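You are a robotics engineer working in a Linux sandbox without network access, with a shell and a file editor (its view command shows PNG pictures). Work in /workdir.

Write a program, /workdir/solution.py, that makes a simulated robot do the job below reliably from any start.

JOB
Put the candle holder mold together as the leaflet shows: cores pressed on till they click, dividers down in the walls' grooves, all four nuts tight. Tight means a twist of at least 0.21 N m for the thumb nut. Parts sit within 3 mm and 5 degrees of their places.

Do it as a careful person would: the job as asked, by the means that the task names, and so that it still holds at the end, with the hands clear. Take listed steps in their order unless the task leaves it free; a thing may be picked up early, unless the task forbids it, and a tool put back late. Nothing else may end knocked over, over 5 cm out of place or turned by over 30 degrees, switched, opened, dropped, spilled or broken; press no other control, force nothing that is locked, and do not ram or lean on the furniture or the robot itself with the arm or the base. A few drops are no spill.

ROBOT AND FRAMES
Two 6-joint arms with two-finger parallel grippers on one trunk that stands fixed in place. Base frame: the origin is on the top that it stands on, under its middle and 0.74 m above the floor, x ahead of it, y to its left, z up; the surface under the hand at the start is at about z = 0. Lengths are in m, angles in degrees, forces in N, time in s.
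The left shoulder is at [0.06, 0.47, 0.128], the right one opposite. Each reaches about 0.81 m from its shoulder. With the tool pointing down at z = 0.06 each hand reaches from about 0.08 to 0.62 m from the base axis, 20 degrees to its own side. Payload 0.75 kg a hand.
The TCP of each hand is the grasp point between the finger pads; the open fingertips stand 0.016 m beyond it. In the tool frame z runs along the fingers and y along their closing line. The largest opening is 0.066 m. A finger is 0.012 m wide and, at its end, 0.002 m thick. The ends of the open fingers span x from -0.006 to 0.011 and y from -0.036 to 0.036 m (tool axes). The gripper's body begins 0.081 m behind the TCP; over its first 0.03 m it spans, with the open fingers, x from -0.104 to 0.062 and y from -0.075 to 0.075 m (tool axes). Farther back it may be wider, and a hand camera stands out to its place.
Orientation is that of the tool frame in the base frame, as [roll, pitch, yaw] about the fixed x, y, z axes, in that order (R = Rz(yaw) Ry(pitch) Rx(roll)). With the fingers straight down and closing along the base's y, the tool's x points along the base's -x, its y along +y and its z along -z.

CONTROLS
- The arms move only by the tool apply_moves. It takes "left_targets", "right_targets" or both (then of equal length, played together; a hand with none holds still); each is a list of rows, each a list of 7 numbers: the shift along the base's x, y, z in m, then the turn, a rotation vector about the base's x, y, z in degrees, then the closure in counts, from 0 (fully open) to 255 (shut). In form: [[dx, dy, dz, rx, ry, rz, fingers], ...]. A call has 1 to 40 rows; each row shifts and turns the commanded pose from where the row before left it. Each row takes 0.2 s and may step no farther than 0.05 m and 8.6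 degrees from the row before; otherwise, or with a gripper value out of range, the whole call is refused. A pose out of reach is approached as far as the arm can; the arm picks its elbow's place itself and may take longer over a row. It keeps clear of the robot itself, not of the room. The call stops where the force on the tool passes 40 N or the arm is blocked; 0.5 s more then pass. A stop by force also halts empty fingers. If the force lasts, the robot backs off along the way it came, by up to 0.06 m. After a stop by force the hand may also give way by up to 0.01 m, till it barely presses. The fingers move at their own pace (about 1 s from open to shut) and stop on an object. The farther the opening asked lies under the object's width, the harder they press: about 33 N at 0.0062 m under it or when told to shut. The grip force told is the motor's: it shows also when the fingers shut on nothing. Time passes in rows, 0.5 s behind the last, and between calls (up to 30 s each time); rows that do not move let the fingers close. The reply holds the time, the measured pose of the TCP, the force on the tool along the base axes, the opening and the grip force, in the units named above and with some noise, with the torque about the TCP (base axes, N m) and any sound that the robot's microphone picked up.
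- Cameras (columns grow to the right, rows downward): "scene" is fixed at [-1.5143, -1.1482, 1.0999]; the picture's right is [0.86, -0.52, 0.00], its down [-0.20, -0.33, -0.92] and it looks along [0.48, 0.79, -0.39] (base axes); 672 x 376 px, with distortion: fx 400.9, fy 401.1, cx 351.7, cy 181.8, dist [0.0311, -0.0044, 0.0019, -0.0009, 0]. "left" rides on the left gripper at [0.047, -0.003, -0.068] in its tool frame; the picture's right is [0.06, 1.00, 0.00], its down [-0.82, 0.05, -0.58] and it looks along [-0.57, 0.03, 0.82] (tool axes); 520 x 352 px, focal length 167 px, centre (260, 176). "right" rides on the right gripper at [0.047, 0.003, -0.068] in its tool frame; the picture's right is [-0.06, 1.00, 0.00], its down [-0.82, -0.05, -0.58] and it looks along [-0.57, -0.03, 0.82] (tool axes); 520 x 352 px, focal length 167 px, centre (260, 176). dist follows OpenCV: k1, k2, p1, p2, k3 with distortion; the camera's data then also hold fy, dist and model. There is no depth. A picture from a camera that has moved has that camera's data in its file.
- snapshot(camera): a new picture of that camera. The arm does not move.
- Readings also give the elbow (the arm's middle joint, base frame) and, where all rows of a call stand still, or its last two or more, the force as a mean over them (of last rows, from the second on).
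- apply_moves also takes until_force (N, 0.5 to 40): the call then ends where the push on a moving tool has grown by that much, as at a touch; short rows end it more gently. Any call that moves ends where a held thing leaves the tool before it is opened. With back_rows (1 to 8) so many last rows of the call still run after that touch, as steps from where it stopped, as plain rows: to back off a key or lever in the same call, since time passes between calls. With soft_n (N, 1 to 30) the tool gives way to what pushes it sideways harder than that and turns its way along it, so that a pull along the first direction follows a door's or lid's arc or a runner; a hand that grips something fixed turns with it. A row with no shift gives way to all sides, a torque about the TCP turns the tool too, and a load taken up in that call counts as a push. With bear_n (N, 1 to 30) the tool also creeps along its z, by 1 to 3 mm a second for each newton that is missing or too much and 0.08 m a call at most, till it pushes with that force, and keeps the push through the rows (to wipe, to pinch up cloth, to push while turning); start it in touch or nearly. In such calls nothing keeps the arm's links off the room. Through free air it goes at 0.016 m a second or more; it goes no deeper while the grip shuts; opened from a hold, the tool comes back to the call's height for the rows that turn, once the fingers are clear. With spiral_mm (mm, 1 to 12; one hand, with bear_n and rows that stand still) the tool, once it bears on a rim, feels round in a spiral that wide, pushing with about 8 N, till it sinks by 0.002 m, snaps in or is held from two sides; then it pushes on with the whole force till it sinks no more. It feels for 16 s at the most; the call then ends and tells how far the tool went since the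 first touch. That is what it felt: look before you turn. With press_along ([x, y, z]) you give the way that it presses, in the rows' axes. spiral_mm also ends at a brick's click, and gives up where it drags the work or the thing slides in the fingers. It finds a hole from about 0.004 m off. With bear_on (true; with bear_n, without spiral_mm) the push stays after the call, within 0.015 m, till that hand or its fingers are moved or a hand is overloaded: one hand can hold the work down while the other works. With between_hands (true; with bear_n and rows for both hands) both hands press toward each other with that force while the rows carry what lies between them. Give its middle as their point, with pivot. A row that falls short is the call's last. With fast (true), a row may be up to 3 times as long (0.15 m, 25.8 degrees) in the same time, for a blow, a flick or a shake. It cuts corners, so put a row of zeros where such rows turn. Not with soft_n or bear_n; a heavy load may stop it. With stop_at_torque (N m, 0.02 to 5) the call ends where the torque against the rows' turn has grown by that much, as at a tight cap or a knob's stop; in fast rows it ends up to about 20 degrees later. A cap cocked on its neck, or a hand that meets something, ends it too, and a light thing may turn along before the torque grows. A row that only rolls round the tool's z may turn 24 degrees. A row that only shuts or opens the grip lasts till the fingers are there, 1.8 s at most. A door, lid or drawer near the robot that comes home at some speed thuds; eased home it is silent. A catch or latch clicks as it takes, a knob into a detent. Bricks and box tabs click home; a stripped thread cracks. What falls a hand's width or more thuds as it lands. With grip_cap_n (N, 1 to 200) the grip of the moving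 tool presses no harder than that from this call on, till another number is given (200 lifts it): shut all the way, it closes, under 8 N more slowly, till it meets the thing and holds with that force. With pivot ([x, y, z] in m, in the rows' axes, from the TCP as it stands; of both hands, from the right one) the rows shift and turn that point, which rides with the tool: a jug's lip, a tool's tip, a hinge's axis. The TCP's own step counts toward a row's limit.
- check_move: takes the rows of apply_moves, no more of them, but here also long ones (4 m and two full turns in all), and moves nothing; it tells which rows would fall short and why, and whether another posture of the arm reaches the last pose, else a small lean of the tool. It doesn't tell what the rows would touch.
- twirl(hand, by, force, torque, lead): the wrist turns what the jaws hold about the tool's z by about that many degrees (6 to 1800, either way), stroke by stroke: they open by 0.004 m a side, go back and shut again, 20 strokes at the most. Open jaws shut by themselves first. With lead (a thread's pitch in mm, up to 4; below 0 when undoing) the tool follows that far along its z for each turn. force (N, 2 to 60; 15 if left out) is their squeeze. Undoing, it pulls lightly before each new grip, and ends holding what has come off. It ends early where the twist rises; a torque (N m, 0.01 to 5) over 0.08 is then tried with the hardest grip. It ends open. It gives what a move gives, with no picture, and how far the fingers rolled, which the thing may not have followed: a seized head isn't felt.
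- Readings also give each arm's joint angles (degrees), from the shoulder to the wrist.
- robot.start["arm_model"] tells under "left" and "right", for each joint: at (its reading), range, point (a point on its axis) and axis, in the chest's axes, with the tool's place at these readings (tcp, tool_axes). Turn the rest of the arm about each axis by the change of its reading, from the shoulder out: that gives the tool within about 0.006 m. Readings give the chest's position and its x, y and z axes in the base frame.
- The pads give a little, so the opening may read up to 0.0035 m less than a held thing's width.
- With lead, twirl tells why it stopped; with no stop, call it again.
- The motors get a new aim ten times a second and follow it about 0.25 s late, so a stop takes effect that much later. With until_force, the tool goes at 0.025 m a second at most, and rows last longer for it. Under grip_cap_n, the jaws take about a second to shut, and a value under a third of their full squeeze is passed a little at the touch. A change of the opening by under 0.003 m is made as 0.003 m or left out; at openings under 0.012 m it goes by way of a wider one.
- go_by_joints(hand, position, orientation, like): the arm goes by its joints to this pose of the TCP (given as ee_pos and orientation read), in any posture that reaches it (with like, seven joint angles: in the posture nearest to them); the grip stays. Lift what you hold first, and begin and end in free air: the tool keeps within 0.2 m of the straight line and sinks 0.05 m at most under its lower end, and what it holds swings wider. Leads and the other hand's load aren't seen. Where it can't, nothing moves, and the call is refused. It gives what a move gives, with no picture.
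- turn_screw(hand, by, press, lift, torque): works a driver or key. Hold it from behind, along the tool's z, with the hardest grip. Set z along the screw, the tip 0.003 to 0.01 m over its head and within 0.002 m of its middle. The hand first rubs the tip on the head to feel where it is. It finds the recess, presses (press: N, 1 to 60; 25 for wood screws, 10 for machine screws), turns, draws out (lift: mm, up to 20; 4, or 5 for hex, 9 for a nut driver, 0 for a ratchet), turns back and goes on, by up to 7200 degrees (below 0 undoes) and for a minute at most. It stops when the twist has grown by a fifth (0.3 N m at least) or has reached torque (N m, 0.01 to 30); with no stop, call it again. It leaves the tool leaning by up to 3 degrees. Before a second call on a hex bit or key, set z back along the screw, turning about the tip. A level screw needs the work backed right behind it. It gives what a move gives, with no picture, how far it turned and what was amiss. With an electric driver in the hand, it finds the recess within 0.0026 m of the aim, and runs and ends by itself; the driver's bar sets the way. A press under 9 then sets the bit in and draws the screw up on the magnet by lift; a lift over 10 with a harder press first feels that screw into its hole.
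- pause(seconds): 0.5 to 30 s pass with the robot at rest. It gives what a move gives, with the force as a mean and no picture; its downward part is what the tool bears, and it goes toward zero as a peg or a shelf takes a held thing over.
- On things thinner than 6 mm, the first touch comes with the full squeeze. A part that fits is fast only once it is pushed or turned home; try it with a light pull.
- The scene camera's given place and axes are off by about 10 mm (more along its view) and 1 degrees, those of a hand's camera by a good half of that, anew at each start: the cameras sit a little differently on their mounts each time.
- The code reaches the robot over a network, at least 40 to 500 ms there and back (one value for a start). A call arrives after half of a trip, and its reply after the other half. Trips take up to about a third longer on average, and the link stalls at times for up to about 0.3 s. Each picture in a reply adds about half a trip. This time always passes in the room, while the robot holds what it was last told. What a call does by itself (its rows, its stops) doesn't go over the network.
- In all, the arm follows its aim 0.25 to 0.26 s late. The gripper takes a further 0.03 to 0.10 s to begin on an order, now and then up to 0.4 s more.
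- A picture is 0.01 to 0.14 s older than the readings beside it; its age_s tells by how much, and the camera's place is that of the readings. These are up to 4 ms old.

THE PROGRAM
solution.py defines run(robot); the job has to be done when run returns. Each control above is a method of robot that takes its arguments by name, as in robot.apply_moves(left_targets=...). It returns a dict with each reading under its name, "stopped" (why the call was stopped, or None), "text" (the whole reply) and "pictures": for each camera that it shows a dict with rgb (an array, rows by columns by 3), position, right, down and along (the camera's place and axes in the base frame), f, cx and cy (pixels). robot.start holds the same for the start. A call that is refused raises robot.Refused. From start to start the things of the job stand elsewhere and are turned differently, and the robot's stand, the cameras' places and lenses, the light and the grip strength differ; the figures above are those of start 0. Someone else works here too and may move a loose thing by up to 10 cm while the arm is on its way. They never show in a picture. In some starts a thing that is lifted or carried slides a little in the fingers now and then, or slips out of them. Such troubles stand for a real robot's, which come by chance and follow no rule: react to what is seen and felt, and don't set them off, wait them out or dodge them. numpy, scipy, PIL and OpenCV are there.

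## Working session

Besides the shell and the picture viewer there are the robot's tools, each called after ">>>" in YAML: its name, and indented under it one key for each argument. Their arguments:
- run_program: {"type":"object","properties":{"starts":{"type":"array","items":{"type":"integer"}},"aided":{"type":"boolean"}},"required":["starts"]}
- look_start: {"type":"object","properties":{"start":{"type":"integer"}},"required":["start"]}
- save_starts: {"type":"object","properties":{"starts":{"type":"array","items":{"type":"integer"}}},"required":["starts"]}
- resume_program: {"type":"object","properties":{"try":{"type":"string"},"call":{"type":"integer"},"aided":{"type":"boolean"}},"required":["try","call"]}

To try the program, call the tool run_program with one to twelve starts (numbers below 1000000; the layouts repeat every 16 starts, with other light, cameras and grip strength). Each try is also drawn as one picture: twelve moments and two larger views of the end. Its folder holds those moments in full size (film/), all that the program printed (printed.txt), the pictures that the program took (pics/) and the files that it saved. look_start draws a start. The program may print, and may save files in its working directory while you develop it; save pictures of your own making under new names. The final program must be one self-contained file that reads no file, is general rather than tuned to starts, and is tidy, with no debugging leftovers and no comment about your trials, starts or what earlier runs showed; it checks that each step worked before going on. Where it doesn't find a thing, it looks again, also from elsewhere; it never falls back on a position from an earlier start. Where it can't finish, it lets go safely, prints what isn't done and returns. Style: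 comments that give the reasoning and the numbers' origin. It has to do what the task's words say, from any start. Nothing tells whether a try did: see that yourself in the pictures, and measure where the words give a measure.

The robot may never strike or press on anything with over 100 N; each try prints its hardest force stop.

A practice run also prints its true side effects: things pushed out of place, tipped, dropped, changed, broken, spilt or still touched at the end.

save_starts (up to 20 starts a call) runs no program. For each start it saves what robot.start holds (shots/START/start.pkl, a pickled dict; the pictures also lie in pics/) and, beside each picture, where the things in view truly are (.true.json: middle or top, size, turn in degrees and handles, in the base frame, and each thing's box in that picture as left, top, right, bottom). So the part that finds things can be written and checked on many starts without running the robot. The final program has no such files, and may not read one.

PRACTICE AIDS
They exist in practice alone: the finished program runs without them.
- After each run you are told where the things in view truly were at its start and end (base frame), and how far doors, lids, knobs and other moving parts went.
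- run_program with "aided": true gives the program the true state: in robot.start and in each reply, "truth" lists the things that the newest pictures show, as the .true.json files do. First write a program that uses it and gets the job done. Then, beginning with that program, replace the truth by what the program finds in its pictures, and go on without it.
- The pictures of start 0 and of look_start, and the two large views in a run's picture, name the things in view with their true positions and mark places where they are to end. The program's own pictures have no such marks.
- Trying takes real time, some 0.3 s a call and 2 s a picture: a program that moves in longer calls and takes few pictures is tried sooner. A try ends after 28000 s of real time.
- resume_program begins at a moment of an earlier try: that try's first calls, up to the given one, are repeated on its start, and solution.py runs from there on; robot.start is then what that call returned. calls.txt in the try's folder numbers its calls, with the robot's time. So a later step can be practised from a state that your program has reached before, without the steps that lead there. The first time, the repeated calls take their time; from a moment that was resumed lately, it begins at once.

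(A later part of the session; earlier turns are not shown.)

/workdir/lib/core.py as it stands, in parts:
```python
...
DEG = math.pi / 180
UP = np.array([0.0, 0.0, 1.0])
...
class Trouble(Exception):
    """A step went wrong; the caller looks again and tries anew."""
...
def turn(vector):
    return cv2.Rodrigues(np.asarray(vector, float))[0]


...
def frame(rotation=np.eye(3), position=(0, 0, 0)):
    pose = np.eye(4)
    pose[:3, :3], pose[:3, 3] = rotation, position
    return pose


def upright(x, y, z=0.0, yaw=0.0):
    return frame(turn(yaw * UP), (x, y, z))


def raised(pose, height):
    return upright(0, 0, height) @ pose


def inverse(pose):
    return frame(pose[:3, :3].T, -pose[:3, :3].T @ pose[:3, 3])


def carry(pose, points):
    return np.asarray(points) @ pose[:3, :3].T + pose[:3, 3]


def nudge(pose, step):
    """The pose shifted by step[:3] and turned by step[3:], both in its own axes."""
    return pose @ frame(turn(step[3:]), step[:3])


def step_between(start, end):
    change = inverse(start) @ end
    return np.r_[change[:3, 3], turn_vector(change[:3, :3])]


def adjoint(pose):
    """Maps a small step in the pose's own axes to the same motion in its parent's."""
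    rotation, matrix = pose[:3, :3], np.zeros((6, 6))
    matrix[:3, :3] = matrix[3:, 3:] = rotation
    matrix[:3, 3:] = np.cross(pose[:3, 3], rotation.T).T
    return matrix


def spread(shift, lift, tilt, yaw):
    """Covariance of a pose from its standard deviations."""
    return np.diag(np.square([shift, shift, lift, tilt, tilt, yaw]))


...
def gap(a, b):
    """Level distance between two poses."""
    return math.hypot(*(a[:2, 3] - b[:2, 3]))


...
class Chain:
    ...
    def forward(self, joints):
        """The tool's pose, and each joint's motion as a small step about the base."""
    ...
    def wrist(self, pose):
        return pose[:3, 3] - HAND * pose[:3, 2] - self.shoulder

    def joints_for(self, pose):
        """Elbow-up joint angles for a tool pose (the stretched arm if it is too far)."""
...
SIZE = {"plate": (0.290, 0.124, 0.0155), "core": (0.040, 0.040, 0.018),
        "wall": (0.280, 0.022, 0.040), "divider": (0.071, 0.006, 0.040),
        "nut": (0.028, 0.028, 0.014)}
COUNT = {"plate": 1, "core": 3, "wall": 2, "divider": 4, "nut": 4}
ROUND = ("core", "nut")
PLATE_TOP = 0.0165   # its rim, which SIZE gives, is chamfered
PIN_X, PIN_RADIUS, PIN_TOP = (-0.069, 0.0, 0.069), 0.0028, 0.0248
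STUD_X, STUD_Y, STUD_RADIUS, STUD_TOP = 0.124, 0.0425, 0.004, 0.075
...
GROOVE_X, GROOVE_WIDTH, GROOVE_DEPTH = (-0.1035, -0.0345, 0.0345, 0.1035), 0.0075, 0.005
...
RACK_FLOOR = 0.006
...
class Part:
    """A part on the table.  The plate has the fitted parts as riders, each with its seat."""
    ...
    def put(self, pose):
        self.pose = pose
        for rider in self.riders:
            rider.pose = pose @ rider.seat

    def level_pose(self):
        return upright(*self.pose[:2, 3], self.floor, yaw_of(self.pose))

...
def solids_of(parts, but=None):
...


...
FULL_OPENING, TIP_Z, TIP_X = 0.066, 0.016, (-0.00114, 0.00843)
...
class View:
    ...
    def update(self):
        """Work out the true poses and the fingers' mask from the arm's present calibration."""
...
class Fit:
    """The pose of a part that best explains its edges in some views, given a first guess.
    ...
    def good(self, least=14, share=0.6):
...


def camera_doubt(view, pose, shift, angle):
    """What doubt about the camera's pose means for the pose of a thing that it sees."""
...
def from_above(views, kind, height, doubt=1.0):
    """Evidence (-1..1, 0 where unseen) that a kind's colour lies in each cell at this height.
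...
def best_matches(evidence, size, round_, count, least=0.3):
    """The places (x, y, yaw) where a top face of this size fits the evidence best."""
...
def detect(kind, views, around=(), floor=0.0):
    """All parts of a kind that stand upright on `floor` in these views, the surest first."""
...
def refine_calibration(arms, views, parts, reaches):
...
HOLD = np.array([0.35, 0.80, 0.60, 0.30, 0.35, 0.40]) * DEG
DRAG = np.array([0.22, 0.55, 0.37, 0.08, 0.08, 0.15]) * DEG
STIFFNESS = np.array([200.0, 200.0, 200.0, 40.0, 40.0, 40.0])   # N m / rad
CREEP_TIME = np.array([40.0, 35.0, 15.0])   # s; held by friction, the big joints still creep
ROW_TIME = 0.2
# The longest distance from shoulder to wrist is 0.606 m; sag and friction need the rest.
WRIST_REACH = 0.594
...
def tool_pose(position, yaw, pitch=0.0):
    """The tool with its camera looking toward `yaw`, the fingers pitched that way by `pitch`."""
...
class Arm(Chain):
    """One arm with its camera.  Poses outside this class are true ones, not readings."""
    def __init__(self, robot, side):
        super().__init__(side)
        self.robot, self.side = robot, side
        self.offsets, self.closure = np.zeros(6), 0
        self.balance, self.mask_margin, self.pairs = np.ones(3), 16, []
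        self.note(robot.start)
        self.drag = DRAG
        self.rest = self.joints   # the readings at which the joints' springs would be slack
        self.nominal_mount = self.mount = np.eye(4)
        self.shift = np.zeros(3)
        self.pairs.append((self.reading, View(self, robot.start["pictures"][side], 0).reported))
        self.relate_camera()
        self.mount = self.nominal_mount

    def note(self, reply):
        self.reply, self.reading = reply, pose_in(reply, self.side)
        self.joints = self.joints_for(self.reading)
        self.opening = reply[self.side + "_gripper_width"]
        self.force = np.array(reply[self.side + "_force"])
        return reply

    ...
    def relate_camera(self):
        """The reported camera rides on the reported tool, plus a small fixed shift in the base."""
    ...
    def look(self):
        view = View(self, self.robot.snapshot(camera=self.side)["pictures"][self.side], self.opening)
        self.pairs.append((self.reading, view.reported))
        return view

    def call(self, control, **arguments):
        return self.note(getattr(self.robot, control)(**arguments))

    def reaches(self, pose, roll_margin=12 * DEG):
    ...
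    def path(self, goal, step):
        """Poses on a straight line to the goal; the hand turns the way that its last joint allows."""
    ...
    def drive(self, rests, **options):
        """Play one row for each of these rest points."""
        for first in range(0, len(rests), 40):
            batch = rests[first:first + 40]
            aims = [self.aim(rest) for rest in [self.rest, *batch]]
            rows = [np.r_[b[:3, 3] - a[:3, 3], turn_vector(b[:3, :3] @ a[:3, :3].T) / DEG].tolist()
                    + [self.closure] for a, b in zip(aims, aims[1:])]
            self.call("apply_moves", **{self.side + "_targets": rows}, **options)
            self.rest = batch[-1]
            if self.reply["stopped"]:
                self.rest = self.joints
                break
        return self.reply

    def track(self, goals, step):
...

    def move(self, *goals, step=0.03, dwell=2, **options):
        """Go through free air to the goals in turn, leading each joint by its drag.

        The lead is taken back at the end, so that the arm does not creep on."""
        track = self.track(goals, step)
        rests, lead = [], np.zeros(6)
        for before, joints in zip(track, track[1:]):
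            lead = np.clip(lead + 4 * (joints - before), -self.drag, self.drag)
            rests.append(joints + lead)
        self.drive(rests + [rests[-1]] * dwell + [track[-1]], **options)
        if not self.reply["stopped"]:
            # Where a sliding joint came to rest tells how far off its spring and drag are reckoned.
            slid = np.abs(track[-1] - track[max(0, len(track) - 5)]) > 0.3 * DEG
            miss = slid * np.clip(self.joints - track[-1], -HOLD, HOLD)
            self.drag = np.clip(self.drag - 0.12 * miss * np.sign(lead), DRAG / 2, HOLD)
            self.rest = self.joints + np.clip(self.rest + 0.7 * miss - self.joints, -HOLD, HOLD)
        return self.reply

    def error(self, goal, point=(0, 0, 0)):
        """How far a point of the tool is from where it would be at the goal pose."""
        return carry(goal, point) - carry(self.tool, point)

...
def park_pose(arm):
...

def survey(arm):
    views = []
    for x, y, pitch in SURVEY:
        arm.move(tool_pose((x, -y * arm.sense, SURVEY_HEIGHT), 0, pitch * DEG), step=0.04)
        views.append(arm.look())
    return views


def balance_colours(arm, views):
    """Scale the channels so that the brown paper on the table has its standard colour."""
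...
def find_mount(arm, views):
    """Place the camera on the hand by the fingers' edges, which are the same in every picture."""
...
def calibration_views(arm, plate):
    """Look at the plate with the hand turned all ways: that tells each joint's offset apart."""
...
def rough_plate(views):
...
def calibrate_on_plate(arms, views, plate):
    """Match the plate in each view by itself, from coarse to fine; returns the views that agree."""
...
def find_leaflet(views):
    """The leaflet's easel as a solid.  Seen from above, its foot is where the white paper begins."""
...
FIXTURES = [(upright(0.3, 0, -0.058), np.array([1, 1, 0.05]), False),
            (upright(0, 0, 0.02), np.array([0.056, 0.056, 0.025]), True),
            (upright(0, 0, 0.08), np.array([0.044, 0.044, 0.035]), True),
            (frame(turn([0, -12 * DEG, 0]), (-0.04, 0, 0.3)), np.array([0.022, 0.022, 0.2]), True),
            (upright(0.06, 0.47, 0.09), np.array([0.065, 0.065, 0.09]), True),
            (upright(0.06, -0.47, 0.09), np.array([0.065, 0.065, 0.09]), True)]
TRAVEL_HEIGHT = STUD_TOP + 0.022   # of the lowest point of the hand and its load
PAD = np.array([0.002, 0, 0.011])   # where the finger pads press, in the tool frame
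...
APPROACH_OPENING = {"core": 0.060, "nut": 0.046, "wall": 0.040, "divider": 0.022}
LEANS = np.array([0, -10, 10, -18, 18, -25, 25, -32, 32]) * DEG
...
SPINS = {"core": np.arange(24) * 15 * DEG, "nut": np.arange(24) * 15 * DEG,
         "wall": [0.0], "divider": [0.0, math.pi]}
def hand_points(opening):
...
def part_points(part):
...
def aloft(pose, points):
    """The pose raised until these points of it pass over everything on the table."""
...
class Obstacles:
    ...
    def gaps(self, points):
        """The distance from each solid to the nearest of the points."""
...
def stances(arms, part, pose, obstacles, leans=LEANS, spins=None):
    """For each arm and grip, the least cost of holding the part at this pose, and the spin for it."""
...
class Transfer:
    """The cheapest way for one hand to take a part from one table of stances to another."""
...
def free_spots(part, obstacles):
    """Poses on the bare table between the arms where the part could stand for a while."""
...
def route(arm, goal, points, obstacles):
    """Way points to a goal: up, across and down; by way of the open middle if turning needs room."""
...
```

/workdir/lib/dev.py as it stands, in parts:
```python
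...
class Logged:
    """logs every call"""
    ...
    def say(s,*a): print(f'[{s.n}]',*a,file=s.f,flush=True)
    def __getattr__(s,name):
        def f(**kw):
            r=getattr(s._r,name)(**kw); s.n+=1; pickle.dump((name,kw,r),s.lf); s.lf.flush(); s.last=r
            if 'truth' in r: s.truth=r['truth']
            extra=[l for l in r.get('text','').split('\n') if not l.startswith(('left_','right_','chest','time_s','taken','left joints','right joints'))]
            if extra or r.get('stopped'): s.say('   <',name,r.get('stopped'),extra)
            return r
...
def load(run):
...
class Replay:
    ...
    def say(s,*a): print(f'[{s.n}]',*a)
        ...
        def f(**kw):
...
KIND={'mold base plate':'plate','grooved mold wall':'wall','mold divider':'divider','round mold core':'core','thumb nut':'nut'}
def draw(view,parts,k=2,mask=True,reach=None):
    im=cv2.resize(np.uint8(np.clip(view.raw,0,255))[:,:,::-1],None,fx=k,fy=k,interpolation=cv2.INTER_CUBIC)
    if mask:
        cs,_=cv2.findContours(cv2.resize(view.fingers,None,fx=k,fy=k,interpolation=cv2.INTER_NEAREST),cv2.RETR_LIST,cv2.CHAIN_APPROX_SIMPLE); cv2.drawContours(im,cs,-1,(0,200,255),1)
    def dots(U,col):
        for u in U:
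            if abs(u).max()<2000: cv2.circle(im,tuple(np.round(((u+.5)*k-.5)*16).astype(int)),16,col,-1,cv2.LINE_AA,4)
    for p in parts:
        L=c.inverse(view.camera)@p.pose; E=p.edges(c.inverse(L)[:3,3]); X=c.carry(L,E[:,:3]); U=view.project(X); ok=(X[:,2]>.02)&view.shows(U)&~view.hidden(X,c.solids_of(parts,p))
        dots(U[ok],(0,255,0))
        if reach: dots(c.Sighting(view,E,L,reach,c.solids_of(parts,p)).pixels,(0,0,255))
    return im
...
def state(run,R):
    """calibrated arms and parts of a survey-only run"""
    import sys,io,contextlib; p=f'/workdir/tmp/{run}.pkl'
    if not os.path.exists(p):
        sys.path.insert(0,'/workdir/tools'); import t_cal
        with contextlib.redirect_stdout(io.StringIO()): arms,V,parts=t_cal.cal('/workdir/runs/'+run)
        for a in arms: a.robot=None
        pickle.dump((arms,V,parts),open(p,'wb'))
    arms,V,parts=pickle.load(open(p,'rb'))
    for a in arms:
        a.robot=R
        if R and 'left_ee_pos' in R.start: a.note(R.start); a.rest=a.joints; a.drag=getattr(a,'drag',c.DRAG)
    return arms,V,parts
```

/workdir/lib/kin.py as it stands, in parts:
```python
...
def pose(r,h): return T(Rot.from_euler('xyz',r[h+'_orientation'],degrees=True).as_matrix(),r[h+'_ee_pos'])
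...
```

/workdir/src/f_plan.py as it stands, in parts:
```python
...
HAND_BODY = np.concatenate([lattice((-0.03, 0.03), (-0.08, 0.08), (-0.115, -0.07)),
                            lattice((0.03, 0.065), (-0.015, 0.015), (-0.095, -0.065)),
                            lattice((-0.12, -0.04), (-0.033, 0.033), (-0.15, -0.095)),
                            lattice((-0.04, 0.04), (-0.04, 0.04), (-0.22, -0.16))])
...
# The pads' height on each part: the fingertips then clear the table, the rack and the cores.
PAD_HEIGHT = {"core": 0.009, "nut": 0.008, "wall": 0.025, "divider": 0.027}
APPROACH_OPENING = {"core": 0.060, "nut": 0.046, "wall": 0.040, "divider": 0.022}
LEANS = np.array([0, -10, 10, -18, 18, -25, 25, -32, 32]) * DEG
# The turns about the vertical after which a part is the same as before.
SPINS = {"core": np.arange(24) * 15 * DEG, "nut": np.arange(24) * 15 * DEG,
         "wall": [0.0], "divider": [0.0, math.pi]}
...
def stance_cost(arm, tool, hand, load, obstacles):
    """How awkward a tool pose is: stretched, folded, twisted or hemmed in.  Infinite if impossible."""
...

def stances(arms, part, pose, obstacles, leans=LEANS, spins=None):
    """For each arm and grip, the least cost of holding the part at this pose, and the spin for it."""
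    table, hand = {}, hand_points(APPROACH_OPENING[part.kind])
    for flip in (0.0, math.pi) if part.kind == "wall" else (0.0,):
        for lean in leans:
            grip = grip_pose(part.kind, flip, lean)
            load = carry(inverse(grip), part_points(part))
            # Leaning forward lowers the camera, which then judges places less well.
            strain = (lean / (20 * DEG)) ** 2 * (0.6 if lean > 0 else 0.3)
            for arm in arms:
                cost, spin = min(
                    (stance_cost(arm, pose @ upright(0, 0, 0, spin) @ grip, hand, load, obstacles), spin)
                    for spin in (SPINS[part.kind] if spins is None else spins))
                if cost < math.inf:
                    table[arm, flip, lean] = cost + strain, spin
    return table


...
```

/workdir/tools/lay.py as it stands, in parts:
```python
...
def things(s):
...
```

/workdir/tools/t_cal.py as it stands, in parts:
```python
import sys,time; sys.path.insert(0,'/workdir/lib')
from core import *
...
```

```bash
cd /workdir; python - <<'E'
p='src/d_arm.py'; s=open(p).read()
s=s.replace('''CREEP_TIME = np.array([40.0, 35.0, 15.0])   # s; held by friction, the big joints still creep
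ROW_TIME = 0.2
''','')
s=s.replace('''        self.offsets, self.closure = np.zeros(6), 0
''','''        self.offsets, self.closure, self.snaps = np.zeros(6), 0, 0
''')
s=s.replace('''        self.force = np.array(reply[self.side + "_force"])
''','''        self.force = np.array(reply[self.side + "_force"])  # DEV
        self.snaps += "snap" in reply["text"]
''')
s=s.replace('''        self.pairs.append((self.reading, view.reported))
        return view

    def call(self, control, **arguments):
        return self.note(getattr(self.robot, control)(**arguments))
''','''        self.pairs.append((self.reading, view.reported))
        return view
''')
s=s.replace('''            self.call("apply_moves", **{self.side + "_targets": rows}, **options)
            self.rest = batch[-1]
            if self.reply["stopped"]:
                self.rest = self.joints
                break
        return self.reply
''','''            self.note(self.robot.apply_moves(**{self.side + "_targets": rows}, **options))
            self.rest = batch[-1]
            if self.reply["stopped"]:
                self.rest = self.joints
                if "stop_at_torque" not in options or "torque" not in self.reply["stopped"]:
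                    raise Trouble(f"the {self.side} arm stopped: {self.reply['stopped']}")
                return
''')
a=s.index('    def move(self'); b=s.index('    def error(self')
s=s[:a]+'''    def move(self, *goals, step=0.03, touching=False):
        """Go to the goals in turn, leading each joint by its drag.

        The lead is taken back at the end, so that the arm does not creep on."""
        track = self.track(goals, step)
        rests, lead = [], np.zeros(6)
        for before, joints in zip(track, track[1:]):
            lead = np.clip(lead + 4 * (joints - before), -self.drag, self.drag)
            rests.append(joints + lead)
        self.drive(rests + [rests[-1]] * 2 + [track[-1]])
        if not touching:
            # Where a sliding joint came to rest tells how far off its spring and drag are reckoned.
            slid = np.abs(track[-1] - track[max(0, len(track) - 5)]) > 0.3 * DEG
            miss = slid * np.clip(self.joints - track[-1], -HOLD, HOLD)
            self.drag = np.clip(self.drag - 0.12 * miss * np.sign(lead), DRAG / 2, HOLD)
            self.rest = self.joints + np.clip(self.rest + 0.7 * miss - self.joints, -HOLD, HOLD)

    def error(self, goal):
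        return goal[:3, 3] - self.tool[:3, 3]

    def press(self, force, point=(0, 0, 0)):
        """Let the joints' springs push a point of the tool downward from where it is."""
        tool, motions = self.forward(self.joints + self.offsets)
        rise = motions[2] + np.cross(motions[3:].T, carry(tool, point))[:, 2]
        rest = self.joints - force * rise / STIFFNESS
        self.drive(list(np.linspace(self.rest, rest, 4)[1:]) + [rest] * 2)

    def set_opening(self, opening, **options):
        self.closure = int(round(255 * (1 - np.clip(opening / FULL_OPENING, 0, 1))))
        self.drive([self.rest], **options)
'''
open(p,'w').write(s)
E
cat > src/g_bench.py <<'E'


# ----------------------------------------------------------- keeping track of things

class Bench:
    """The arms, and what is known of the things on the table."""

    def __init__(self, robot):
        self.arms = [Arm(robot, side) for side in ("left", "right")]
        self.plate, self.loose, self.leaflet, self.rack = None, [], [], []
        self.busy = None   # the arm that is out of its parking place

    @property
    def parts(self):
        return [self.plate, *self.plate.riders, *self.loose]

    def fitted(self, *kinds):
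        return [rider for rider in self.plate.riders if rider.kind in kinds]

    def obstacles(self, but=None, clutter=False):
        solids = FIXTURES + self.leaflet + self.rack + solids_of(self.parts, but)
        if clutter:
            # Clear cups, hard to see and 0.11 m high, may stand beyond the farthest part.
            edge = max([0.525] + [part.pose[0, 3] + 0.06 for part in self.loose])
            solids.append((upright(edge + 0.2, 0, 0.05), np.array([0.2, 0.7, 0.06]), False))
        return Obstacles(solids)

    def travel(self, arm, goal, load=None):
        """Take the hand to a pose over the top of everything, once the other hand has made way."""
        if self.busy is not arm:
            self.park()
        self.busy, points = arm, hand_points(FULL_OPENING)
        if load:
            points = np.r_[points, carry(inverse(arm.tool) @ load.pose, part_points(load))]
        arm.move(*route(arm, goal, points, self.obstacles(but=load)))

    def park(self):
        if self.busy:
            self.travel(self.busy, park_pose(self.busy))
        self.busy = None

    def calibrate(self):
        """Find the cameras on the hands, the joints' offsets, and everything on the table."""
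        views = []
        for arm in self.arms:
            arm.move(park_pose(arm))
        for arm in self.arms:
            own = survey(arm)
            balance_colours(arm, own)
            find_mount(arm, own)
            views += own
        self.plate = rough_plate(views)
        for arm in self.arms:
            views += calibration_views(arm, self.plate)
            on_mount = step_between(arm.nominal_mount, arm.mount)
            arm.relate_camera()
            arm.mount = nudge(arm.nominal_mount, on_mount)
        for view in views:
            view.update()
        calibrate_on_plate(self.arms, views, self.plate)
        self.find_loose(views)
        refine_calibration(self.arms, views, self.parts, (3, 2))
        self.leaflet = find_leaflet(views)

    def find_loose(self, views):
        self.loose = []
        for kind in ("wall", "core", "nut", "divider"):
            found = []
            for floor in (RACK_FLOOR, 0.0) if kind == "divider" else (0.0,):
                found += [part for part in detect(kind, views, self.parts, floor)
                          if all(gap(part.pose, other.pose) > 0.015 for other in found + self.fitted(kind))
                          and abs(part.pose[2, 3] - floor) < 0.003]
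            for part in found[:COUNT[kind] - len(self.fitted(kind))]:
                part.put(part.level_pose())
                self.loose.append(part)
        # The rack is a block 0.018 m high with a slot every 0.036 m.
        self.rack += [(part.pose @ upright(0, 0, 0.003), np.array([0.031, 0.018, 0.009]), False)
                      for part in self.loose if part.floor == RACK_FLOOR]
        log('loose', [(p.kind, (p.pose[:3, 3] * 1e3).round().tolist()) for p in self.loose])  # DEV

    def find_mold(self, views):
        """Try the plate where it was, where its colour is, and under any wall that stands that high."""
        before, guesses = self.plate.level_pose(), []
        evidence = from_above(views, "plate", PLATE_TOP)
        guesses += [upright(x, y, 0, yaw) for x, y, yaw in best_matches(evidence, SIZE["plate"], False, 1, 0.1)]
        for wall in detect("wall", views, floor=PLATE_TOP) if self.fitted("wall") else ():
            guesses.append(wall.level_pose() @ inverse(SEATS["wall"][0]))
        fits = []
        for guess in [before] + guesses:
            if guess[:3, 0] @ before[:3, 0] < 0:
                guess = guess @ upright(0, 0, 0, math.pi)
            self.plate.put(guess)
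            fits.append(Fit(self.plate, views, guess, spread(0.01, 0.001, 0.1 * DEG, 3 * DEG), (8, 4, 2),
                            self.plate.riders, [self.plate] + self.fitted("core", "wall")))
        best = max(fits, key=lambda fit: fit.matched)
        self.plate.put(best.pose if best.good(100, 0.5) else before)
        log('find_mold', [(f.matched, f.expected) for f in fits], best.pose[:2, 3] * 1e3)  # DEV

    def take_stock(self):
        """Look over the whole table anew, after something was not where it should be."""
        self.park()
        views = [view for arm in self.arms for view in survey(arm)]
        self.find_mold(views)
        self.find_loose(views)

    def locate(self, view, part, shift=0.004, members=None):
        """Correct a standing part's place by a near view, in which it is known to about `shift`."""
        if part is self.plate and not members:
            members = [part] + self.fitted("core", "wall")
        guess = part.level_pose()
        covariance = (spread(shift, 0.0005, 0.05 * DEG, shift / 0.2)
                      + camera_doubt(view, guess, 0.0005, 0.15 * DEG))
        fit = Fit(part, [view], guess, covariance, (10, 5, 3, 2) if shift > 0.002 else (4, 3, 2),
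                  self.parts, members)
        log_fit('locate', part, guess, fit)  # DEV
        if fit.good():
            part.put(fit.pose)
        return fit
E
cat > src/h_job.py <<'E'


# ------------------------------------------------------------------------- the job

WALL_TOP = PLATE_TOP + SIZE["wall"][2]
# The parts' places on the plate, in the leaflet's order.  The walls' grooves face inward.
SEATS = {"core": [upright(x, 0, PLATE_TOP) for x in PIN_X],
         "wall": [upright(0, -STUD_Y, PLATE_TOP), upright(0, STUD_Y, PLATE_TOP, math.pi)],
         "divider": [upright(x, 0, PLATE_TOP, math.pi / 2) for x in GROOVE_X],
         "nut": [upright(i * STUD_X, j * STUD_Y, WALL_TOP) for i in (-1, 1) for j in (-1, 1)]}
# The height above its seat at which a part first meets its pin, studs or grooves,
ENTRY = {"core": PIN_TOP - PLATE_TOP, "wall": STUD_TOP - PLATE_TOP, "divider": SIZE["wall"][2],
         "nut": STUD_TOP - WALL_TOP}
# how far off it may be and still go in, and how far from its middle it is guided.
CAPTURE = {"core": 0.0011, "wall": 0.002, "divider": 0.0008, "nut": 0.002}
GUIDED_AT = {"core": 0.0, "wall": STUD_X, "divider": SIZE["divider"][0] / 2, "nut": 0.0}


class HoleSearch:
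    """Where an opening may truly be, around where it is seen, given the places that missed it."""

    def __init__(self, capture):
        self.places = np.mgrid[-16:17, -16:17].reshape(2, -1).T * 0.00025
        self.capture = capture
        self.belief = np.exp(-0.5 * np.sum(self.places ** 2, axis=1) / (0.7 * capture) ** 2)

    def hit(self, place):
        """The chance that a part coming down at this place goes in, for each place of the opening."""
        distance = np.linalg.norm(self.places - place, axis=-1)
        return 0.9 / (1 + (distance / self.capture) ** 6)

    def missed(self, place):
        self.belief *= 1 - self.hit(place)

    def best(self):
        return self.places[np.argmax(self.hit(self.places[:, None]) @ self.belief)]


class Hold:
    """A part in a hand, from picking it up to letting it go."""

    def __init__(self, bench, transfer):
        self.bench, self.arm, self.part, self.grip = bench, transfer.arm, transfer.part, transfer.grip
        self.part.put(self.part.pose @ upright(0, 0, 0, transfer.spin))
        self.held = inverse(self.grip)   # the part in the tool frame

    def goal(self, pose):
        return pose @ inverse(self.held)

    def follow(self):
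        self.part.put(self.arm.tool @ self.held)

    def pick_up(self):
        bench, arm, part = self.bench, self.arm, self.part
        bench.travel(arm, self.goal(raised(part.pose, 0.045)))
        arm.set_opening(APPROACH_OPENING[part.kind])
        view = arm.look()
        found = bench.locate(view, part).good()
        keep(bench, view, 'above')  # DEV
        if not found:
            raise Trouble(f"the {part.kind} is not where it was")
        goal = self.goal(part.pose)
        arm.move(raised(goal, 0.02))
        arm.move(goal, step=0.008)
        state(arm, 'at', goal)  # DEV
        if np.linalg.norm(arm.error(goal)) > 0.002:
            arm.move(goal)
            state(arm, 'again', goal)  # DEV
        if np.linalg.norm(arm.error(goal)) > 0.005:
            raise Trouble(f"something is in the way of the fingers at the {part.kind}")
        self.held = inverse(arm.tool) @ part.pose
        arm.set_opening(0)
        state(arm, 'shut', goal)  # DEV
        if not -0.004 < arm.opening - part.size[1] < 0.0015:   # the pads give a little
            raise Trouble(f"the fingers did not close on the {part.kind}")
        self.follow()

    def look(self):
        """Measure how the part lies in the fingers.  It can slide and pivot between the pads only."""
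        view, part = self.arm.look(), self.part
        slip = step_between(np.eye(4), self.held @ self.grip) * [1, 0, 1, 0, 1, 0]
        held = nudge(np.eye(4), slip) @ inverse(self.grip)
        lever = adjoint(inverse(held) @ upright(*PAD))
        covariance = lever @ np.diag(np.square([0.002, 0.0003, 0.003, 0.3 * DEG, 3 * DEG, 0.3 * DEG])) @ lever.T
        for slid in (0, 0.005, 0.01):
            part.put(raised(view.tool @ held, -slid))
            fit = Fit(part, [view], part.pose, covariance, (8, 4, 3, 2), self.bench.parts)
            log_fit('inhand', part, view.tool @ self.held, fit)  # DEV
            if fit.good():
                self.held = inverse(view.tool) @ fit.pose
                break
        self.follow()
        return view

    def let_go(self):
        arm = self.arm
        arm.press(0)
        self.follow()
        arm.set_opening(APPROACH_OPENING[self.part.kind])
        arm.move(aloft(arm.tool, hand_points(arm.opening)), step=0.012)

    def set_down(self, place):
        """Stand the part on the table, and see that it stays standing."""
        bench, arm, part = self.bench, self.arm, self.part
        bench.travel(arm, self.goal(raised(place, 0.025)), part)
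        view = self.look()
        keep(bench, view, 'spot')  # DEV
        arm.move(self.goal(raised(place, -0.001)), step=0.004, touching=True)
        arm.press(5, self.held[:3, 3])
        self.follow()
        state(arm, 'down', self.goal(place))  # DEV
        if part.pose[2, 3] > 0.005:
            raise Trouble(f"something lies where the {part.kind} was to stand")
        self.let_go()
        part.floor = 0.0
        if not bench.locate(arm.look(), part).good():
            raise Trouble(f"the {part.kind} does not stand where it was put")

    def aim(self, seat, shift=0.001):
        """Measure the part and the mold in one picture; returns the part's place over its seat."""
        bench = self.bench
        view = self.look()
        fit = bench.locate(view, bench.plate, shift)
        if self.part.kind == "divider":
            bench.locate(view, bench.plate, 0.0005, bench.fitted("wall"))
        keep(bench, view, 'aim', self.part)  # DEV
        if fit.expected > 60 and fit.share < 0.3:
            raise Trouble("the mold is not where it was")
        return self.over(seat)

    def over(self, seat):
        """The part's level offset from its seat, and the height of its higher end."""
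        self.follow()
        reach = GUIDED_AT[self.part.kind]
        ends = carry(inverse(self.bench.plate.pose @ seat) @ self.part.pose, [(reach, 0, 0), (-reach, 0, 0)])
        return ends[:, :2].mean(axis=0), ends[:, 2].max()

    def seat_goal(self, seat, offset, height):
        return self.goal(self.bench.plate.pose @ seat @ upright(*offset, height))

    def enter(self, seat):
        """Bring the part onto its pin, studs or grooves; where it lands on a rim, lift and try beside."""
        bench, arm, kind = self.bench, self.arm, self.part.kind
        entry, search = ENTRY[kind], HoleSearch(CAPTURE[kind])
        bench.travel(arm, self.seat_goal(seat, (0, 0), TRAVEL_HEIGHT - seat[2, 3]), self.part)
        self.aim(seat, 0.004)
        # Coming in from the side keeps the first joint sliding; it would stick on a small correction.
        outward = self.part.pose[:3, 3] - arm.shoulder
        aside = upright(*np.cross(UP, outward) / np.linalg.norm(outward) * 0.005)
        for attempt in range(12):
            offset = search.best()
            arm.move(aside @ self.seat_goal(seat, offset, entry + 0.012), step=0.012)
            self.aim(seat)
            arm.move(self.seat_goal(seat, offset, entry + 0.005), self.seat_goal(seat, offset, entry - 0.007),
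                     step=0.003, touching=True)
            log('  landed', kind, attempt, 'aim', offset * 1e3, 'at', self.over(seat)[0] * 1e3, round((self.over(seat)[1] - entry) * 1e3, 1))  # DEV
            landed, height = self.aim(seat)
            log('  seen', landed * 1e3, round((height - entry) * 1e3, 1))  # DEV
            if height < entry - 0.003 and self.go_home(seat):
                return
            search.missed(landed)
            arm.move(self.seat_goal(seat, self.over(seat)[0], entry + 0.006), step=0.004, touching=True)
        raise Trouble(f"the {kind} does not go into its place")

    def go_home(self, seat):
        """Take a part that has entered all the way down; tells whether it got there."""
        arm, kind, middle = self.arm, self.part.kind, self.held[:3, 3]
        if kind == "nut":
            arm.press(6, middle)
            log('  nut at', self.over(seat))  # DEV
            return self.over(seat)[1] < ENTRY[kind] - 0.005
        if kind == "core":
            snaps = arm.snaps
            for force in range(6, 35, 4):   # it clicks at about 17 N, and friction takes up to 10 N
                arm.press(force, middle)
                log('  press', force, self.over(seat), arm.force)  # DEV
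                if arm.snaps > snaps:
                    return True
            arm.press(0)
            return False
        for force in (8, 12, 16):
            arm.move(self.seat_goal(seat, self.over(seat)[0], 0), step=0.005, touching=True)
            arm.press(force, middle)
            log('  press', force, self.over(seat), arm.force)  # DEV
            if self.aim(seat)[1] < 0.002:
                return True
            arm.press(0)
        return False

    def fit(self, seat):
        """Put the part in its seat, let go, and see that it sits there."""
        bench, part = self.bench, self.part
        self.enter(seat)
        self.let_go()
        view = self.arm.look()
        bench.locate(view, bench.plate, 0.002)
        fit = Fit(part, [view], part.pose, spread(0.002, 0.003, 1.5 * DEG, 1 * DEG), (6, 3, 2), bench.parts)
        log_fit('check', part, bench.plate.pose @ seat, fit)  # DEV
        keep(bench, view, 'done', part)  # DEV
        part.seat = raised(seat, 0.009) if part.kind == "nut" else seat
        bench.loose.remove(part)
        bench.plate.riders.append(part)
        bench.plate.put(bench.plate.pose)


class Job:
    def __init__(self, robot):
        self.bench, self.hold = Bench(robot), None

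    def free_seats(self, kind):
        return [seat for seat in SEATS[kind]
                if all(gap(seat, rider.seat) > 0.01 for rider in self.bench.fitted(kind))]

    def plan(self, kind):
        """The easiest transfer of a loose part to a free seat, or else to where that gets easy."""
        bench, plans = self.bench, []
        for part in [part for part in bench.loose if part.kind == kind]:
            obstacles = bench.obstacles(but=part, clutter=True)
            source = stances(bench.arms, part, part.pose, obstacles)
            for seat in self.free_seats(kind):
                target = stances(bench.arms, part, bench.plate.pose @ seat, obstacles)
                plans.append((Transfer(part, source, target, seat), source, target, obstacles))
        if not plans:
            raise Trouble(f"no loose {kind} is in sight")
        direct, *_ = min(plans, key=lambda plan: plan[0].cost)
        best, cost = direct, direct.cost
        relay = 3.0   # what setting a part down and taking it up again is worth in awkwardness
        if cost > relay + 3:
            _, source, target, obstacles = min(plans, key=lambda plan: sum(
                min([math.inf] + [entry[0] for entry in table.values()]) for table in plan[1:3]))
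            part = _.part
            for spot in free_spots(part, obstacles):
                there = stances(bench.arms, part, spot, obstacles, LEANS[:5], SPINS[kind][::2] if kind in ROUND else None)
                first, second = Transfer(part, source, there, spot), Transfer(part, there, target, spot)
                if first.cost + second.cost + relay < cost:
                    best, cost = first, first.cost + second.cost + relay
        if cost == math.inf:
            raise Trouble(f"no hand can bring a {kind} to its place")
        log('plan', kind, best.arm.side, 'direct' if best is direct else 'relay', round(cost, 1), 'from', best.part.pose[:2, 3] * 1e3, 'to', best.place[:2, 3] * 1e3, 'lean', round(math.asin(best.grip[0, 2]) / DEG))  # DEV
        return best, best is direct

    def step(self, kind):
        transfer, direct = self.plan(kind)
        self.hold = Hold(self.bench, transfer)
        self.hold.pick_up()
        if direct:
            self.hold.fit(transfer.place)
        else:
            self.hold.set_down(transfer.place)
        self.hold = None

    def recover(self):
        arm = self.bench.busy
        if arm:
            arm.set_opening(APPROACH_OPENING[self.hold.part.kind] if self.hold else FULL_OPENING)
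        self.hold = None
        self.bench.take_stock()

    def run(self):
        self.bench.calibrate()
        troubles = 0
        for kind in SEATS:
            while self.free_seats(kind) and troubles < 4:
                try:
                    self.step(kind)
                except Trouble as trouble:
                    log('TROUBLE', trouble)  # DEV
                    troubles += 1
                    self.recover()
        self.bench.park()


def run(robot):
    Job(robot).run()
E
python - <<'E'
p='/workdir/src/e_survey.py'; s=open(p).read()
s=s.replace('''step=0.04)
        views.append(arm.look())
    return views
''','''step=0.04)
        views.append(arm.look())
    arm.move(park_pose(arm), step=0.04)
    return views
''')
s=s.replace('''def survey(arm):
    views = []
''','''def survey(arm):
    views = []
    arm.set_opening(FULL_OPENING)
''')
open(p,'w').write(s)
E
cat > tools/build.sh <<'E'
#!/bin/sh
# lib/core.py: with dev lines; final.py: without
cd /workdir && cat src/[a-z]_*.py > lib/core.py && grep -v '# DEV$' lib/core.py > final.py && cat lib/hooks.py >> lib/core.py
E
cat > lib/hooks.py <<'E'


# ---- dev hooks
np.set_printoptions(precision=1,suppress=True,linewidth=200)
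DEVR=[None]; SHOTS=[]
def log(*a):
    if DEVR[0]: DEVR[0].say(*a)
    else: print(*a)
def log_fit(tag,part,guess,fit):
    d=step_between(guess,fit.pose); sd=np.sqrt(np.diag(fit.covariance))
    log('   ',tag,part.kind,d[:3]*1e3,d[3:]/DEG,f'{fit.matched}/{fit.expected}','sd',sd[:3]*1e3,'' if fit.good() else 'BAD')
def state(a,tag,goal=None):
    log('  ',tag,a.side,'tcp',a.tool[:3,3]*1e3,'' if goal is None else f'err {a.error(goal)*1e3}','F',a.force,'op',round(a.opening*1e3,1),'t',a.reply['time_s'])
def keep(bench,view,tag,part=None):
    import dev,pickle
    R=DEVR[0]
    if R is None: return
    cv2.imwrite(f'v{R.n:04d}_{tag}.jpg',dev.draw(view,bench.parts,2,reach=2),[1,85])
    v=copy.copy(view); v.arm=copy.copy(view.arm); v.arm.robot=None; v.arm.reply=None; v.arm.pairs=[]
    with open('shots.pkl','ab') as f: pickle.dump((R.n,tag,v,bench.parts,part,R.truth),f)
    if part is not None and R.truth:
        T=[t for t in R.truth if dev.KIND.get(t['name'])==part.kind]; P=[t for t in R.truth if dev.KIND.get(t['name'])=='plate']
        if T and P:
            mid=carry(part.pose,(0,0,part.size[2]/2)); t=min(T,key=lambda t:np.linalg.norm(t['centre']-mid))
            pm=carry(bench.plate.pose,(0,0,.0375))
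            log('       est-truth (rel plate)',((mid-pm)-(np.array(t['centre'])-P[0]['centre']))*1e3,'tilt',t['tilt'],'plate',P[0]['centre'],P[0]['yaw'])
def dev_run(robot,job=None):
    import dev,traceback
    DEVR[0]=R=dev.Logged(robot)
    try: (job or run)(R)
    except Exception: R.say(traceback.format_exc()); print('CRASH')
E
sed -i 's/c.solids_of(parts,p))/c.solids_of(parts,p))/; s/pickle.dump((name,kw,r),s.lf); s.lf.flush()/pickle.dump((name,kw,r if s.n<70 else {k:v for k,v in r.items() if k!="pictures"}),s.lf); s.lf.flush()/' lib/dev.py
cat > solution.py <<'E'
import sys; sys.path.insert(0,'/workdir/lib')
import core
def run(robot): core.dev_run(robot)
E
sh tools/build.sh
cat > tools/t_plan.py <<'E'
import sys,time; sys.path.insert(0,'/workdir/lib'); sys.path.insert(0,'/workdir/tools')
import dev,lay,pickle,core
from core import *
start=pickle.load(open('/workdir/shots/0/start.pkl','rb'))
class R: pass
R.start=start
LF={0:(.54,-.022),1:(.495,-.072),3:(.51,-.044),7:(.54,-.014),12:(.49,0)}
out=[]; core.log=lambda *a:None
for s in map(int,sys.argv[1:]):
    J=Job(R); b=J.bench; t0=time.time(); seen=set(); msg=[]
    lf=LF.get(s)
    for t in lay.things(s):
        k=dev.KIND.get(t['name'])
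        if t['name']=='leaflet': lf=(t['centre'][0]-.0965,t['centre'][1])
        if not k: continue
        p=Part(k,upright(*t['centre'][:2],RACK_FLOOR*(k=='divider'),t['yaw']*DEG))
        if k=='plate': b.plate=p
        else: b.loose.append(p)
    b.leaflet=[(upright(*lf)@frame(turn([0,20*DEG,0]))@upright(.04,0,.145),np.array([.04,.21,.145]),False)]
    b.rack=[(part.pose @ upright(0, 0, 0.003), np.array([0.031, 0.018, 0.009]), False) for part in b.loose if part.floor == RACK_FLOOR]
    for kind in SEATS:
        n=0
        while J.free_seats(kind) and n<12:
            n+=1
            try: t,direct=J.plan(kind)
            except Trouble as e: msg.append('FAIL '+str(e)); break
            p=t.part; a=t.arm; lean=round(math.asin(t.grip[0,2])/DEG)
            src=p.pose@upright(0,0,0,t.spin)@t.grip; dst=(b.plate.pose@t.place if direct else t.place)@t.grip
            ob=b.obstacles(but=p); g=min(ob.gaps(carry(T,hand_points(APPROACH_OPENING[kind])[36:])).min() for T in(src,dst))
            a.joints=a.joints_for(src); pts=np.r_[hand_points(.066),carry(inverse(t.grip),part_points(p))]
            way=route(a,dst,pts,ob); tr=a.track(way[:-1],.03)[len(a.track(way[:1],.03)):]; rg=min(ob.gaps(carry(a.forward(j)[0],pts)).min() for j in tr)
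            msg.append(f"{kind[0]}{a.side[0].upper()}{'' if direct else '~(%.2f,%.2f)'%tuple(t.place[:2,3])}{lean:+d}/{t.cost:.0f}"+(f'!g{g*1e3:.0f}' if g<.007 else '')+(f'!r{rg*1e3:.0f}' if rg<.012 else '')+('h' if len(way)>3 else ''))
            if direct: p.seat=t.place; b.loose.remove(p); b.plate.riders.append(p); b.plate.put(b.plate.pose)
            else: p.put(t.place); p.floor=0
    print(s,' '.join(msg),f'{time.time()-t0:.0f}s',flush=True)
E
export OMP_NUM_THREADS=1; (python tools/t_plan.py 0 1 2 3 4 5 6 7 & python tools/t_plan.py 8 9 10 11 12 13 14 15; wait)
```

```text
0 cR+0/2 cR+0/2 cL-10/3 FAIL no hand can bring a wall to its place dR+0/3 dR-10/4 dR+0/5 dR+0/5 nR+0/0 nR+0/0 nR-10/1 nR-25/1 10s
8 cR+0/2 cL+0/2 cL-10/2 wL+0/3h wL+0/3 dR+0/3 dR+0/5 dR~(0.30,0.00)+0/1 dL+0/2 dR~(0.30,0.00)+0/1 dL+0/4 nR+0/0 nR+0/0 nR-32/3 nR~(0.30,0.00)+0/0 nL+0/0 17s
1 cR+0/2 cR+0/2 cL+0/2 wL~(0.15,-0.04)+0/0 wR+0/3 wL~(0.15,0.00)+0/0 wR+0/3 dR+0/3 dR+0/3 dR+0/5 dR+0/5 nR+0/0 nR+0/0 nR-10/1 nR-18/1 13s
9 cR+0/2 cR+0/2 cL-10/2 wL+0/3 wL~(0.26,0.28)+0/0 wL+0/4 dR+0/3 dR+0/5 dR~(0.15,0.00)+0/1 dL+0/2 dR-10/6 nR+0/0 nR+0/0 nL+0/1 nR-32/2h 13s
2 cR+0/2 cL+0/2 cL+0/2 wL+0/3 wL+0/3 dR+0/3 dR+0/5 dR~(0.30,0.00)+0/1 dL+0/2 dR~(0.30,0.00)+0/1 dL+0/4 nR+0/0 nR+0/0 nL-10/1 nR-32/3 14s
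10 cL+0/2 cR+0/2 cR-32/4 wL+0/3 wL+0/3 dR+0/3 dR-10/6 dR~(0.15,0.00)+0/1 dL+0/2 dR~(0.15,0.00)+0/1 dL+0/4 nR+0/0 nR+0/0 nL+0/0 nR~(0.15,-0.04)-10/1 nL+0/0 18s
3 cR+0/2 cR+0/2 cR-10/2 FAIL no hand can bring a wall to its place dR+0/3 dR+0/4 dR+0/5 dR+0/5 nR+0/0 nR+0/0 nR-10/1 nR-18/1 12s
4 cL-10/2h cR-10/2 cR-10/3 wL+0/3 wL+0/3 dR+10/4 dR-10/4 dR+10/6 dR+10/6 nR+0/0 nR-10/1 nR-25/2 FAIL no loose nut is in sight 13s
11 cL+0/2 cL+0/2 cR+0/2 wL+0/3 wL+0/3 dR+0/3 dR~(0.15,0.00)+0/1 dL+0/2 dR-10/7 dR~(0.15,0.00)+0/1 dL+0/4 nR+0/0 nR+0/0 nL+10/1h nR~(0.15,-0.04)-10/1 nL+0/0 19s
5 cL-10/2 cL-10/3 cL-25/3 FAIL no hand can bring a wall to its place dR+0/3 dR+0/5 dR~(0.15,0.00)+0/1 dL+0/2 dR-10/6 nR+0/0 nR+0/0 nR-25/1 nR-32/2 11s
12 cR+0/2 cR+0/2 cL+0/2 wL+0/3 wL+0/3 dR+0/3 dR+0/5 dR~(0.15,-0.04)+0/1 dL+0/2 dR-18/7 nR+0/0 nR+0/0 nL+0/0 nR-32/3 13s
6 cL+0/2 cR+10/2h cR-18/3 wL+0/3 wL+0/3 dR+0/3 dR+0/5 dR~(0.15,0.00)+0/1 dL+0/2 dR-18/7 nR+0/0 nR+0/0 nR-25/2 nR-32/4 14s
13 cL+0/2 cR+0/2 cL-18/3 FAIL no hand can bring a wall to its place dR+0/3 dR-10/4 dR+0/5 dR+0/5 nR+0/0 nR+0/0 nR-10/1 nR-18/1 10s
7 cR+0/2 cR+0/2 cL+0/2 FAIL no hand can bring a wall to its place dR+0/3 dR+0/5 dR~(0.15,0.00)+0/1 dL+0/2 dR-10/6 nR+0/0 nR+0/0 nL-10/1 nR-32/2 13s
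14 cR-10/2 cR-10/2 cR-18/3h wL+0/3 wL+0/3 dR+10/4 dR+10/4 dR+10/6 dR+10/6 nR+0/0 nR+0/1 nL-18/1 nR-25/2 12s
15 cL+0/2 cL+0/2 cR-10/3 wL+0/3h wL+0/3 dR+0/3 dR+0/5 dR~(0.15,0.00)+0/1 dL+0/2 dR~(0.15,0.00)+0/1 dL+0/4 nR+0/0 nR+0/0 nL-18/1 nR~(0.15,-0.04)-18/1 nL+0/0 19s
```

```bash
cd /workdir; python - <<'E'
p='src/f_plan.py'; s=open(p).read()
s=s.replace('"wall": 0.025, "divider": 0.027}','"wall": 0.027, "divider": 0.028}')
s=s.replace('''APPROACH_OPENING = {"core": 0.060, "nut": 0.046, "wall": 0.040, "divider": 0.022}
''','''# The room between a part and each finger while the hand comes to it, and while it leaves.
COMING, LEAVING = 0.009, 0.005
''')
s=s.replace('''def stances(arms, part, pose, obstacles, leans=LEANS, spins=None):''','''def stances(arms, part, pose, room, obstacles, leans=LEANS):''')
s=s.replace('hand_points(APPROACH_OPENING[part.kind])','hand_points(part.size[1] + 2 * room)')
s=s.replace('for spin in (SPINS[part.kind] if spins is None else spins))','for spin in SPINS[part.kind])')
s=s.replace('np.arange(24) * 15 * DEG','np.arange(18) * 20 * DEG')
open(p,'w').write(s)
p='src/h_job.py'; s=open(p).read()
s=s.replace('''        arm.set_opening(APPROACH_OPENING[part.kind])
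        view''','''        arm.set_opening(part.size[1] + 2 * COMING)
        view''')
s=s.replace('arm.set_opening(APPROACH_OPENING[self.part.kind])','arm.set_opening(self.part.size[1] + 2 * LEAVING)')
s=s.replace('arm.set_opening(APPROACH_OPENING[self.hold.part.kind] if self.hold else FULL_OPENING)','arm.set_opening(arm.opening + 2 * LEAVING)')
s=s.replace('stances(bench.arms, part, part.pose, obstacles)','stances(bench.arms, part, part.pose, COMING, obstacles)').replace('bench.plate.pose @ seat, obstacles)','bench.plate.pose @ seat, LEAVING, obstacles)')
s=s.replace('spot, obstacles, LEANS[:5], SPINS[kind][::2] if kind in ROUND else None)','spot, COMING, obstacles, LEANS[:5])')
s=s.replace('''            self.hold.fit(transfer.place)
''','''            self.hold.fit(transfer.place)
            if kind == "nut":
                self.hold = None
                Wrench(self.bench, transfer.part).tighten()
''')
s=s.replace('''class Job:''','''class Wrench:
    """A hand that turns a nut down its stud, stroke by stroke, with its last joint."""

    def __init__(self, bench, nut):
        self.bench, self.nut = bench, nut
        self.opening = nut.size[1] + 2 * LEAVING
        obstacles, hand = bench.obstacles(but=nut), hand_points(self.opening)
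        sweeps = []
        for arm in bench.arms:
            rolls = np.arange(-160, 161, 10) * DEG
            free = [stance_cost(arm, self.tool_at(arm, roll, 0), hand, hand, obstacles) < math.inf
                    and obstacles.gaps(carry(self.tool_at(arm, roll, 0), HAND_BODY)).min() > 0.012
                    for roll in rolls]
            for first in range(len(rolls)):
                count = (free[first:] + [False]).index(False)
                if count > 3:
                    span = rolls[[first, first + count - 1]]
                    reach = np.linalg.norm(arm.wrist(self.tool_at(arm, 0, 0)))
                    sweeps.append((min(span[1] - span[0], 240 * DEG) - 5 * reach, arm, span))
        if not sweeps:
            raise Trouble("no hand has room to turn the nut")
        _, self.arm, span = max(sweeps, key=lambda sweep: sweep[0])
        self.start, self.end = span[::self.arm.sense]   # clockwise, seen from above
        log('wrench', self.arm.side, self.start / DEG, self.end / DEG)  # DEV

    def tool_at(self, arm, roll, height):
        """The upright tool on a nut that is this far above its seat, with the last joint at `roll`."""
        place = carry(self.bench.plate.pose, [*self.nut.seat[:2, 3], WALL_TOP + height + 0.0215])
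        toward = place - arm.shoulder
        return tool_pose(place, math.atan2(toward[1], toward[0]) - arm.sense * roll)

    def roll(self, to, step, **options):
        arm = self.arm
        change = np.r_[0, 0, 0, 0, 0, to - arm.offsets[5] - arm.rest[5]]
        count = math.ceil(abs(change[5]) / step)
        arm.drive([arm.rest + change * (i + 1) / count for i in range(count)], **options)

    def look(self):
        bench, nut = self.bench, self.nut
        view = self.arm.look()
        bench.locate(view, bench.plate, 0.003)
        fit = Fit(nut, [view], nut.pose, spread(0.001, 0.002, 0.3 * DEG, 0.1 * DEG), (5, 3, 2), bench.parts)
        log_fit('nut', nut, bench.plate.pose @ upright(*nut.seat[:2, 3], WALL_TOP), fit)  # DEV
        keep(bench, view, 'nut', nut)  # DEV
        if fit.good():
            nut.seat[2, 3] = (inverse(bench.plate.pose) @ fit.pose)[2, 3]
            bench.plate.put(bench.plate.pose)

    def tighten(self):
        bench, arm, nut = self.bench, self.arm, self.nut
        bench.travel(arm, self.tool_at(arm, self.start, 0.035))
        arm.set_opening(self.opening)
        for stroke in range(16):
            self.look()
            height = np.clip(nut.seat[2, 3] - WALL_TOP - 0.002, 0, 0.008)
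            goal = self.tool_at(arm, self.start, height)
            if np.linalg.norm(arm.error(goal)) > 0.0012:
                arm.move(goal, step=0.008)
            state(arm, 'stroke', goal)  # DEV
            arm.set_opening(0, grip_cap_n=10)
            arm.press(4)
            state(arm, 'gripped', goal)  # DEV
            self.roll(self.end, 15 * DEG, stop_at_torque=0.12)
            state(arm, 'turned', goal)  # DEV
            log('    roll', round((arm.joints[5] + arm.offsets[5]) / DEG), 'torque', arm.reply[arm.side + '_ft_torque'], arm.reply[arm.side + '_grasp_force'])  # DEV
            seated = arm.reply["stopped"]
            arm.press(0)
            arm.set_opening(self.opening)
            self.roll(self.start, 22 * DEG)
            if seated:
                self.look()
                if nut.seat[2, 3] < WALL_TOP + 0.0015:
                    break
        arm.set_opening(0, grip_cap_n=200)
        for i in range(14):
            self.roll(arm.rest[5] + arm.offsets[5] + arm.sense * 2 * DEG, 1 * DEG)
            log('    final', round((arm.joints[5] + arm.offsets[5]) / DEG, 1), round((arm.rest[5] + arm.offsets[5]) / DEG, 1), 'torque', arm.reply[arm.side + '_ft_torque'], arm.tool[:3, 3] * 1e3, [(t['yaw']) for t in DEVR[0].truth if 'plate' in t['name']])  # DEV
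            if abs(arm.reply[arm.side + '_ft_torque'][2]) > 0.4:
                break
        arm.press(0)
        arm.set_opening(self.opening)
        self.look()
        arm.move(aloft(arm.tool, hand_points(arm.opening)), step=0.012)


class Job:''')
open(p,'w').write(s)
E
sed -i 's/APPROACH_OPENING\[kind\]/p.size[1]+.018/' tools/t_plan.py; sh tools/build.sh; export OMP_NUM_THREADS=1; (python tools/t_plan.py 0 1 3 5 & python tools/t_plan.py 7 9 13; wait)
```

```text
0 cR+0/2 cR+0/2 cL-10/3 wL+0/2 wL+0/2 dR+0/2 dR-10/3 dR+0/3 dR+0/3 nR+0/1 nR+0/1 nR-10/1 nR-25/2 9s
7 cR+0/2 cR+0/2 cL+0/2 wL+10/2 wL-25/3h dR+0/2 dR+0/3 dR-10/4 dR~(0.15,0.00)+0/0 dL+0/1 nR+0/1 nR+0/1 nL-10/2 nR-32/3 12s
1 cR+0/2 cR+0/2 cL+0/2 wL+10/2h wL-18/3h dR+0/2 dR-10/2 dR+0/3 dR+0/3 nR+0/1 nR+0/1 nR-10/1 nR-18/2 8s
3 cR+0/2 cR+0/2 cR-10/2 wL+10/2 wL-10/2 dR+0/2 dR-10/3 dR+0/3 dR+0/3 nR+0/1 nR+0/1 nR-10/1 nR-18/2 8s
9 cR+0/2 cR+0/2 cL-10/2 wL+0/2 wL-10/2 dR+0/2 dR+0/3 dR-10/4 dR~(0.15,0.00)+0/0 dL+0/1 nR+0/1 nR+0/1 nL+0/1 nR-32/3h 13s
5 cL+10/2 cL-10/3 cL-25/4 wL+0/2 wL-10/2 dR+0/2 dR+0/3 dR-10/4 dR~(0.15,0.00)+0/0 dL+0/1 nR+0/1 nR+0/1 nR-25/2 nR-32/3 10s
13 cL+0/2 cR+0/2 cL-18/3 wL+0/2 wL-18/3 dR+0/2 dR-10/3 dR+0/3 dR+0/3 nR+0/1 nR+0/1 nR-18/2 nR-18/2 10s
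```

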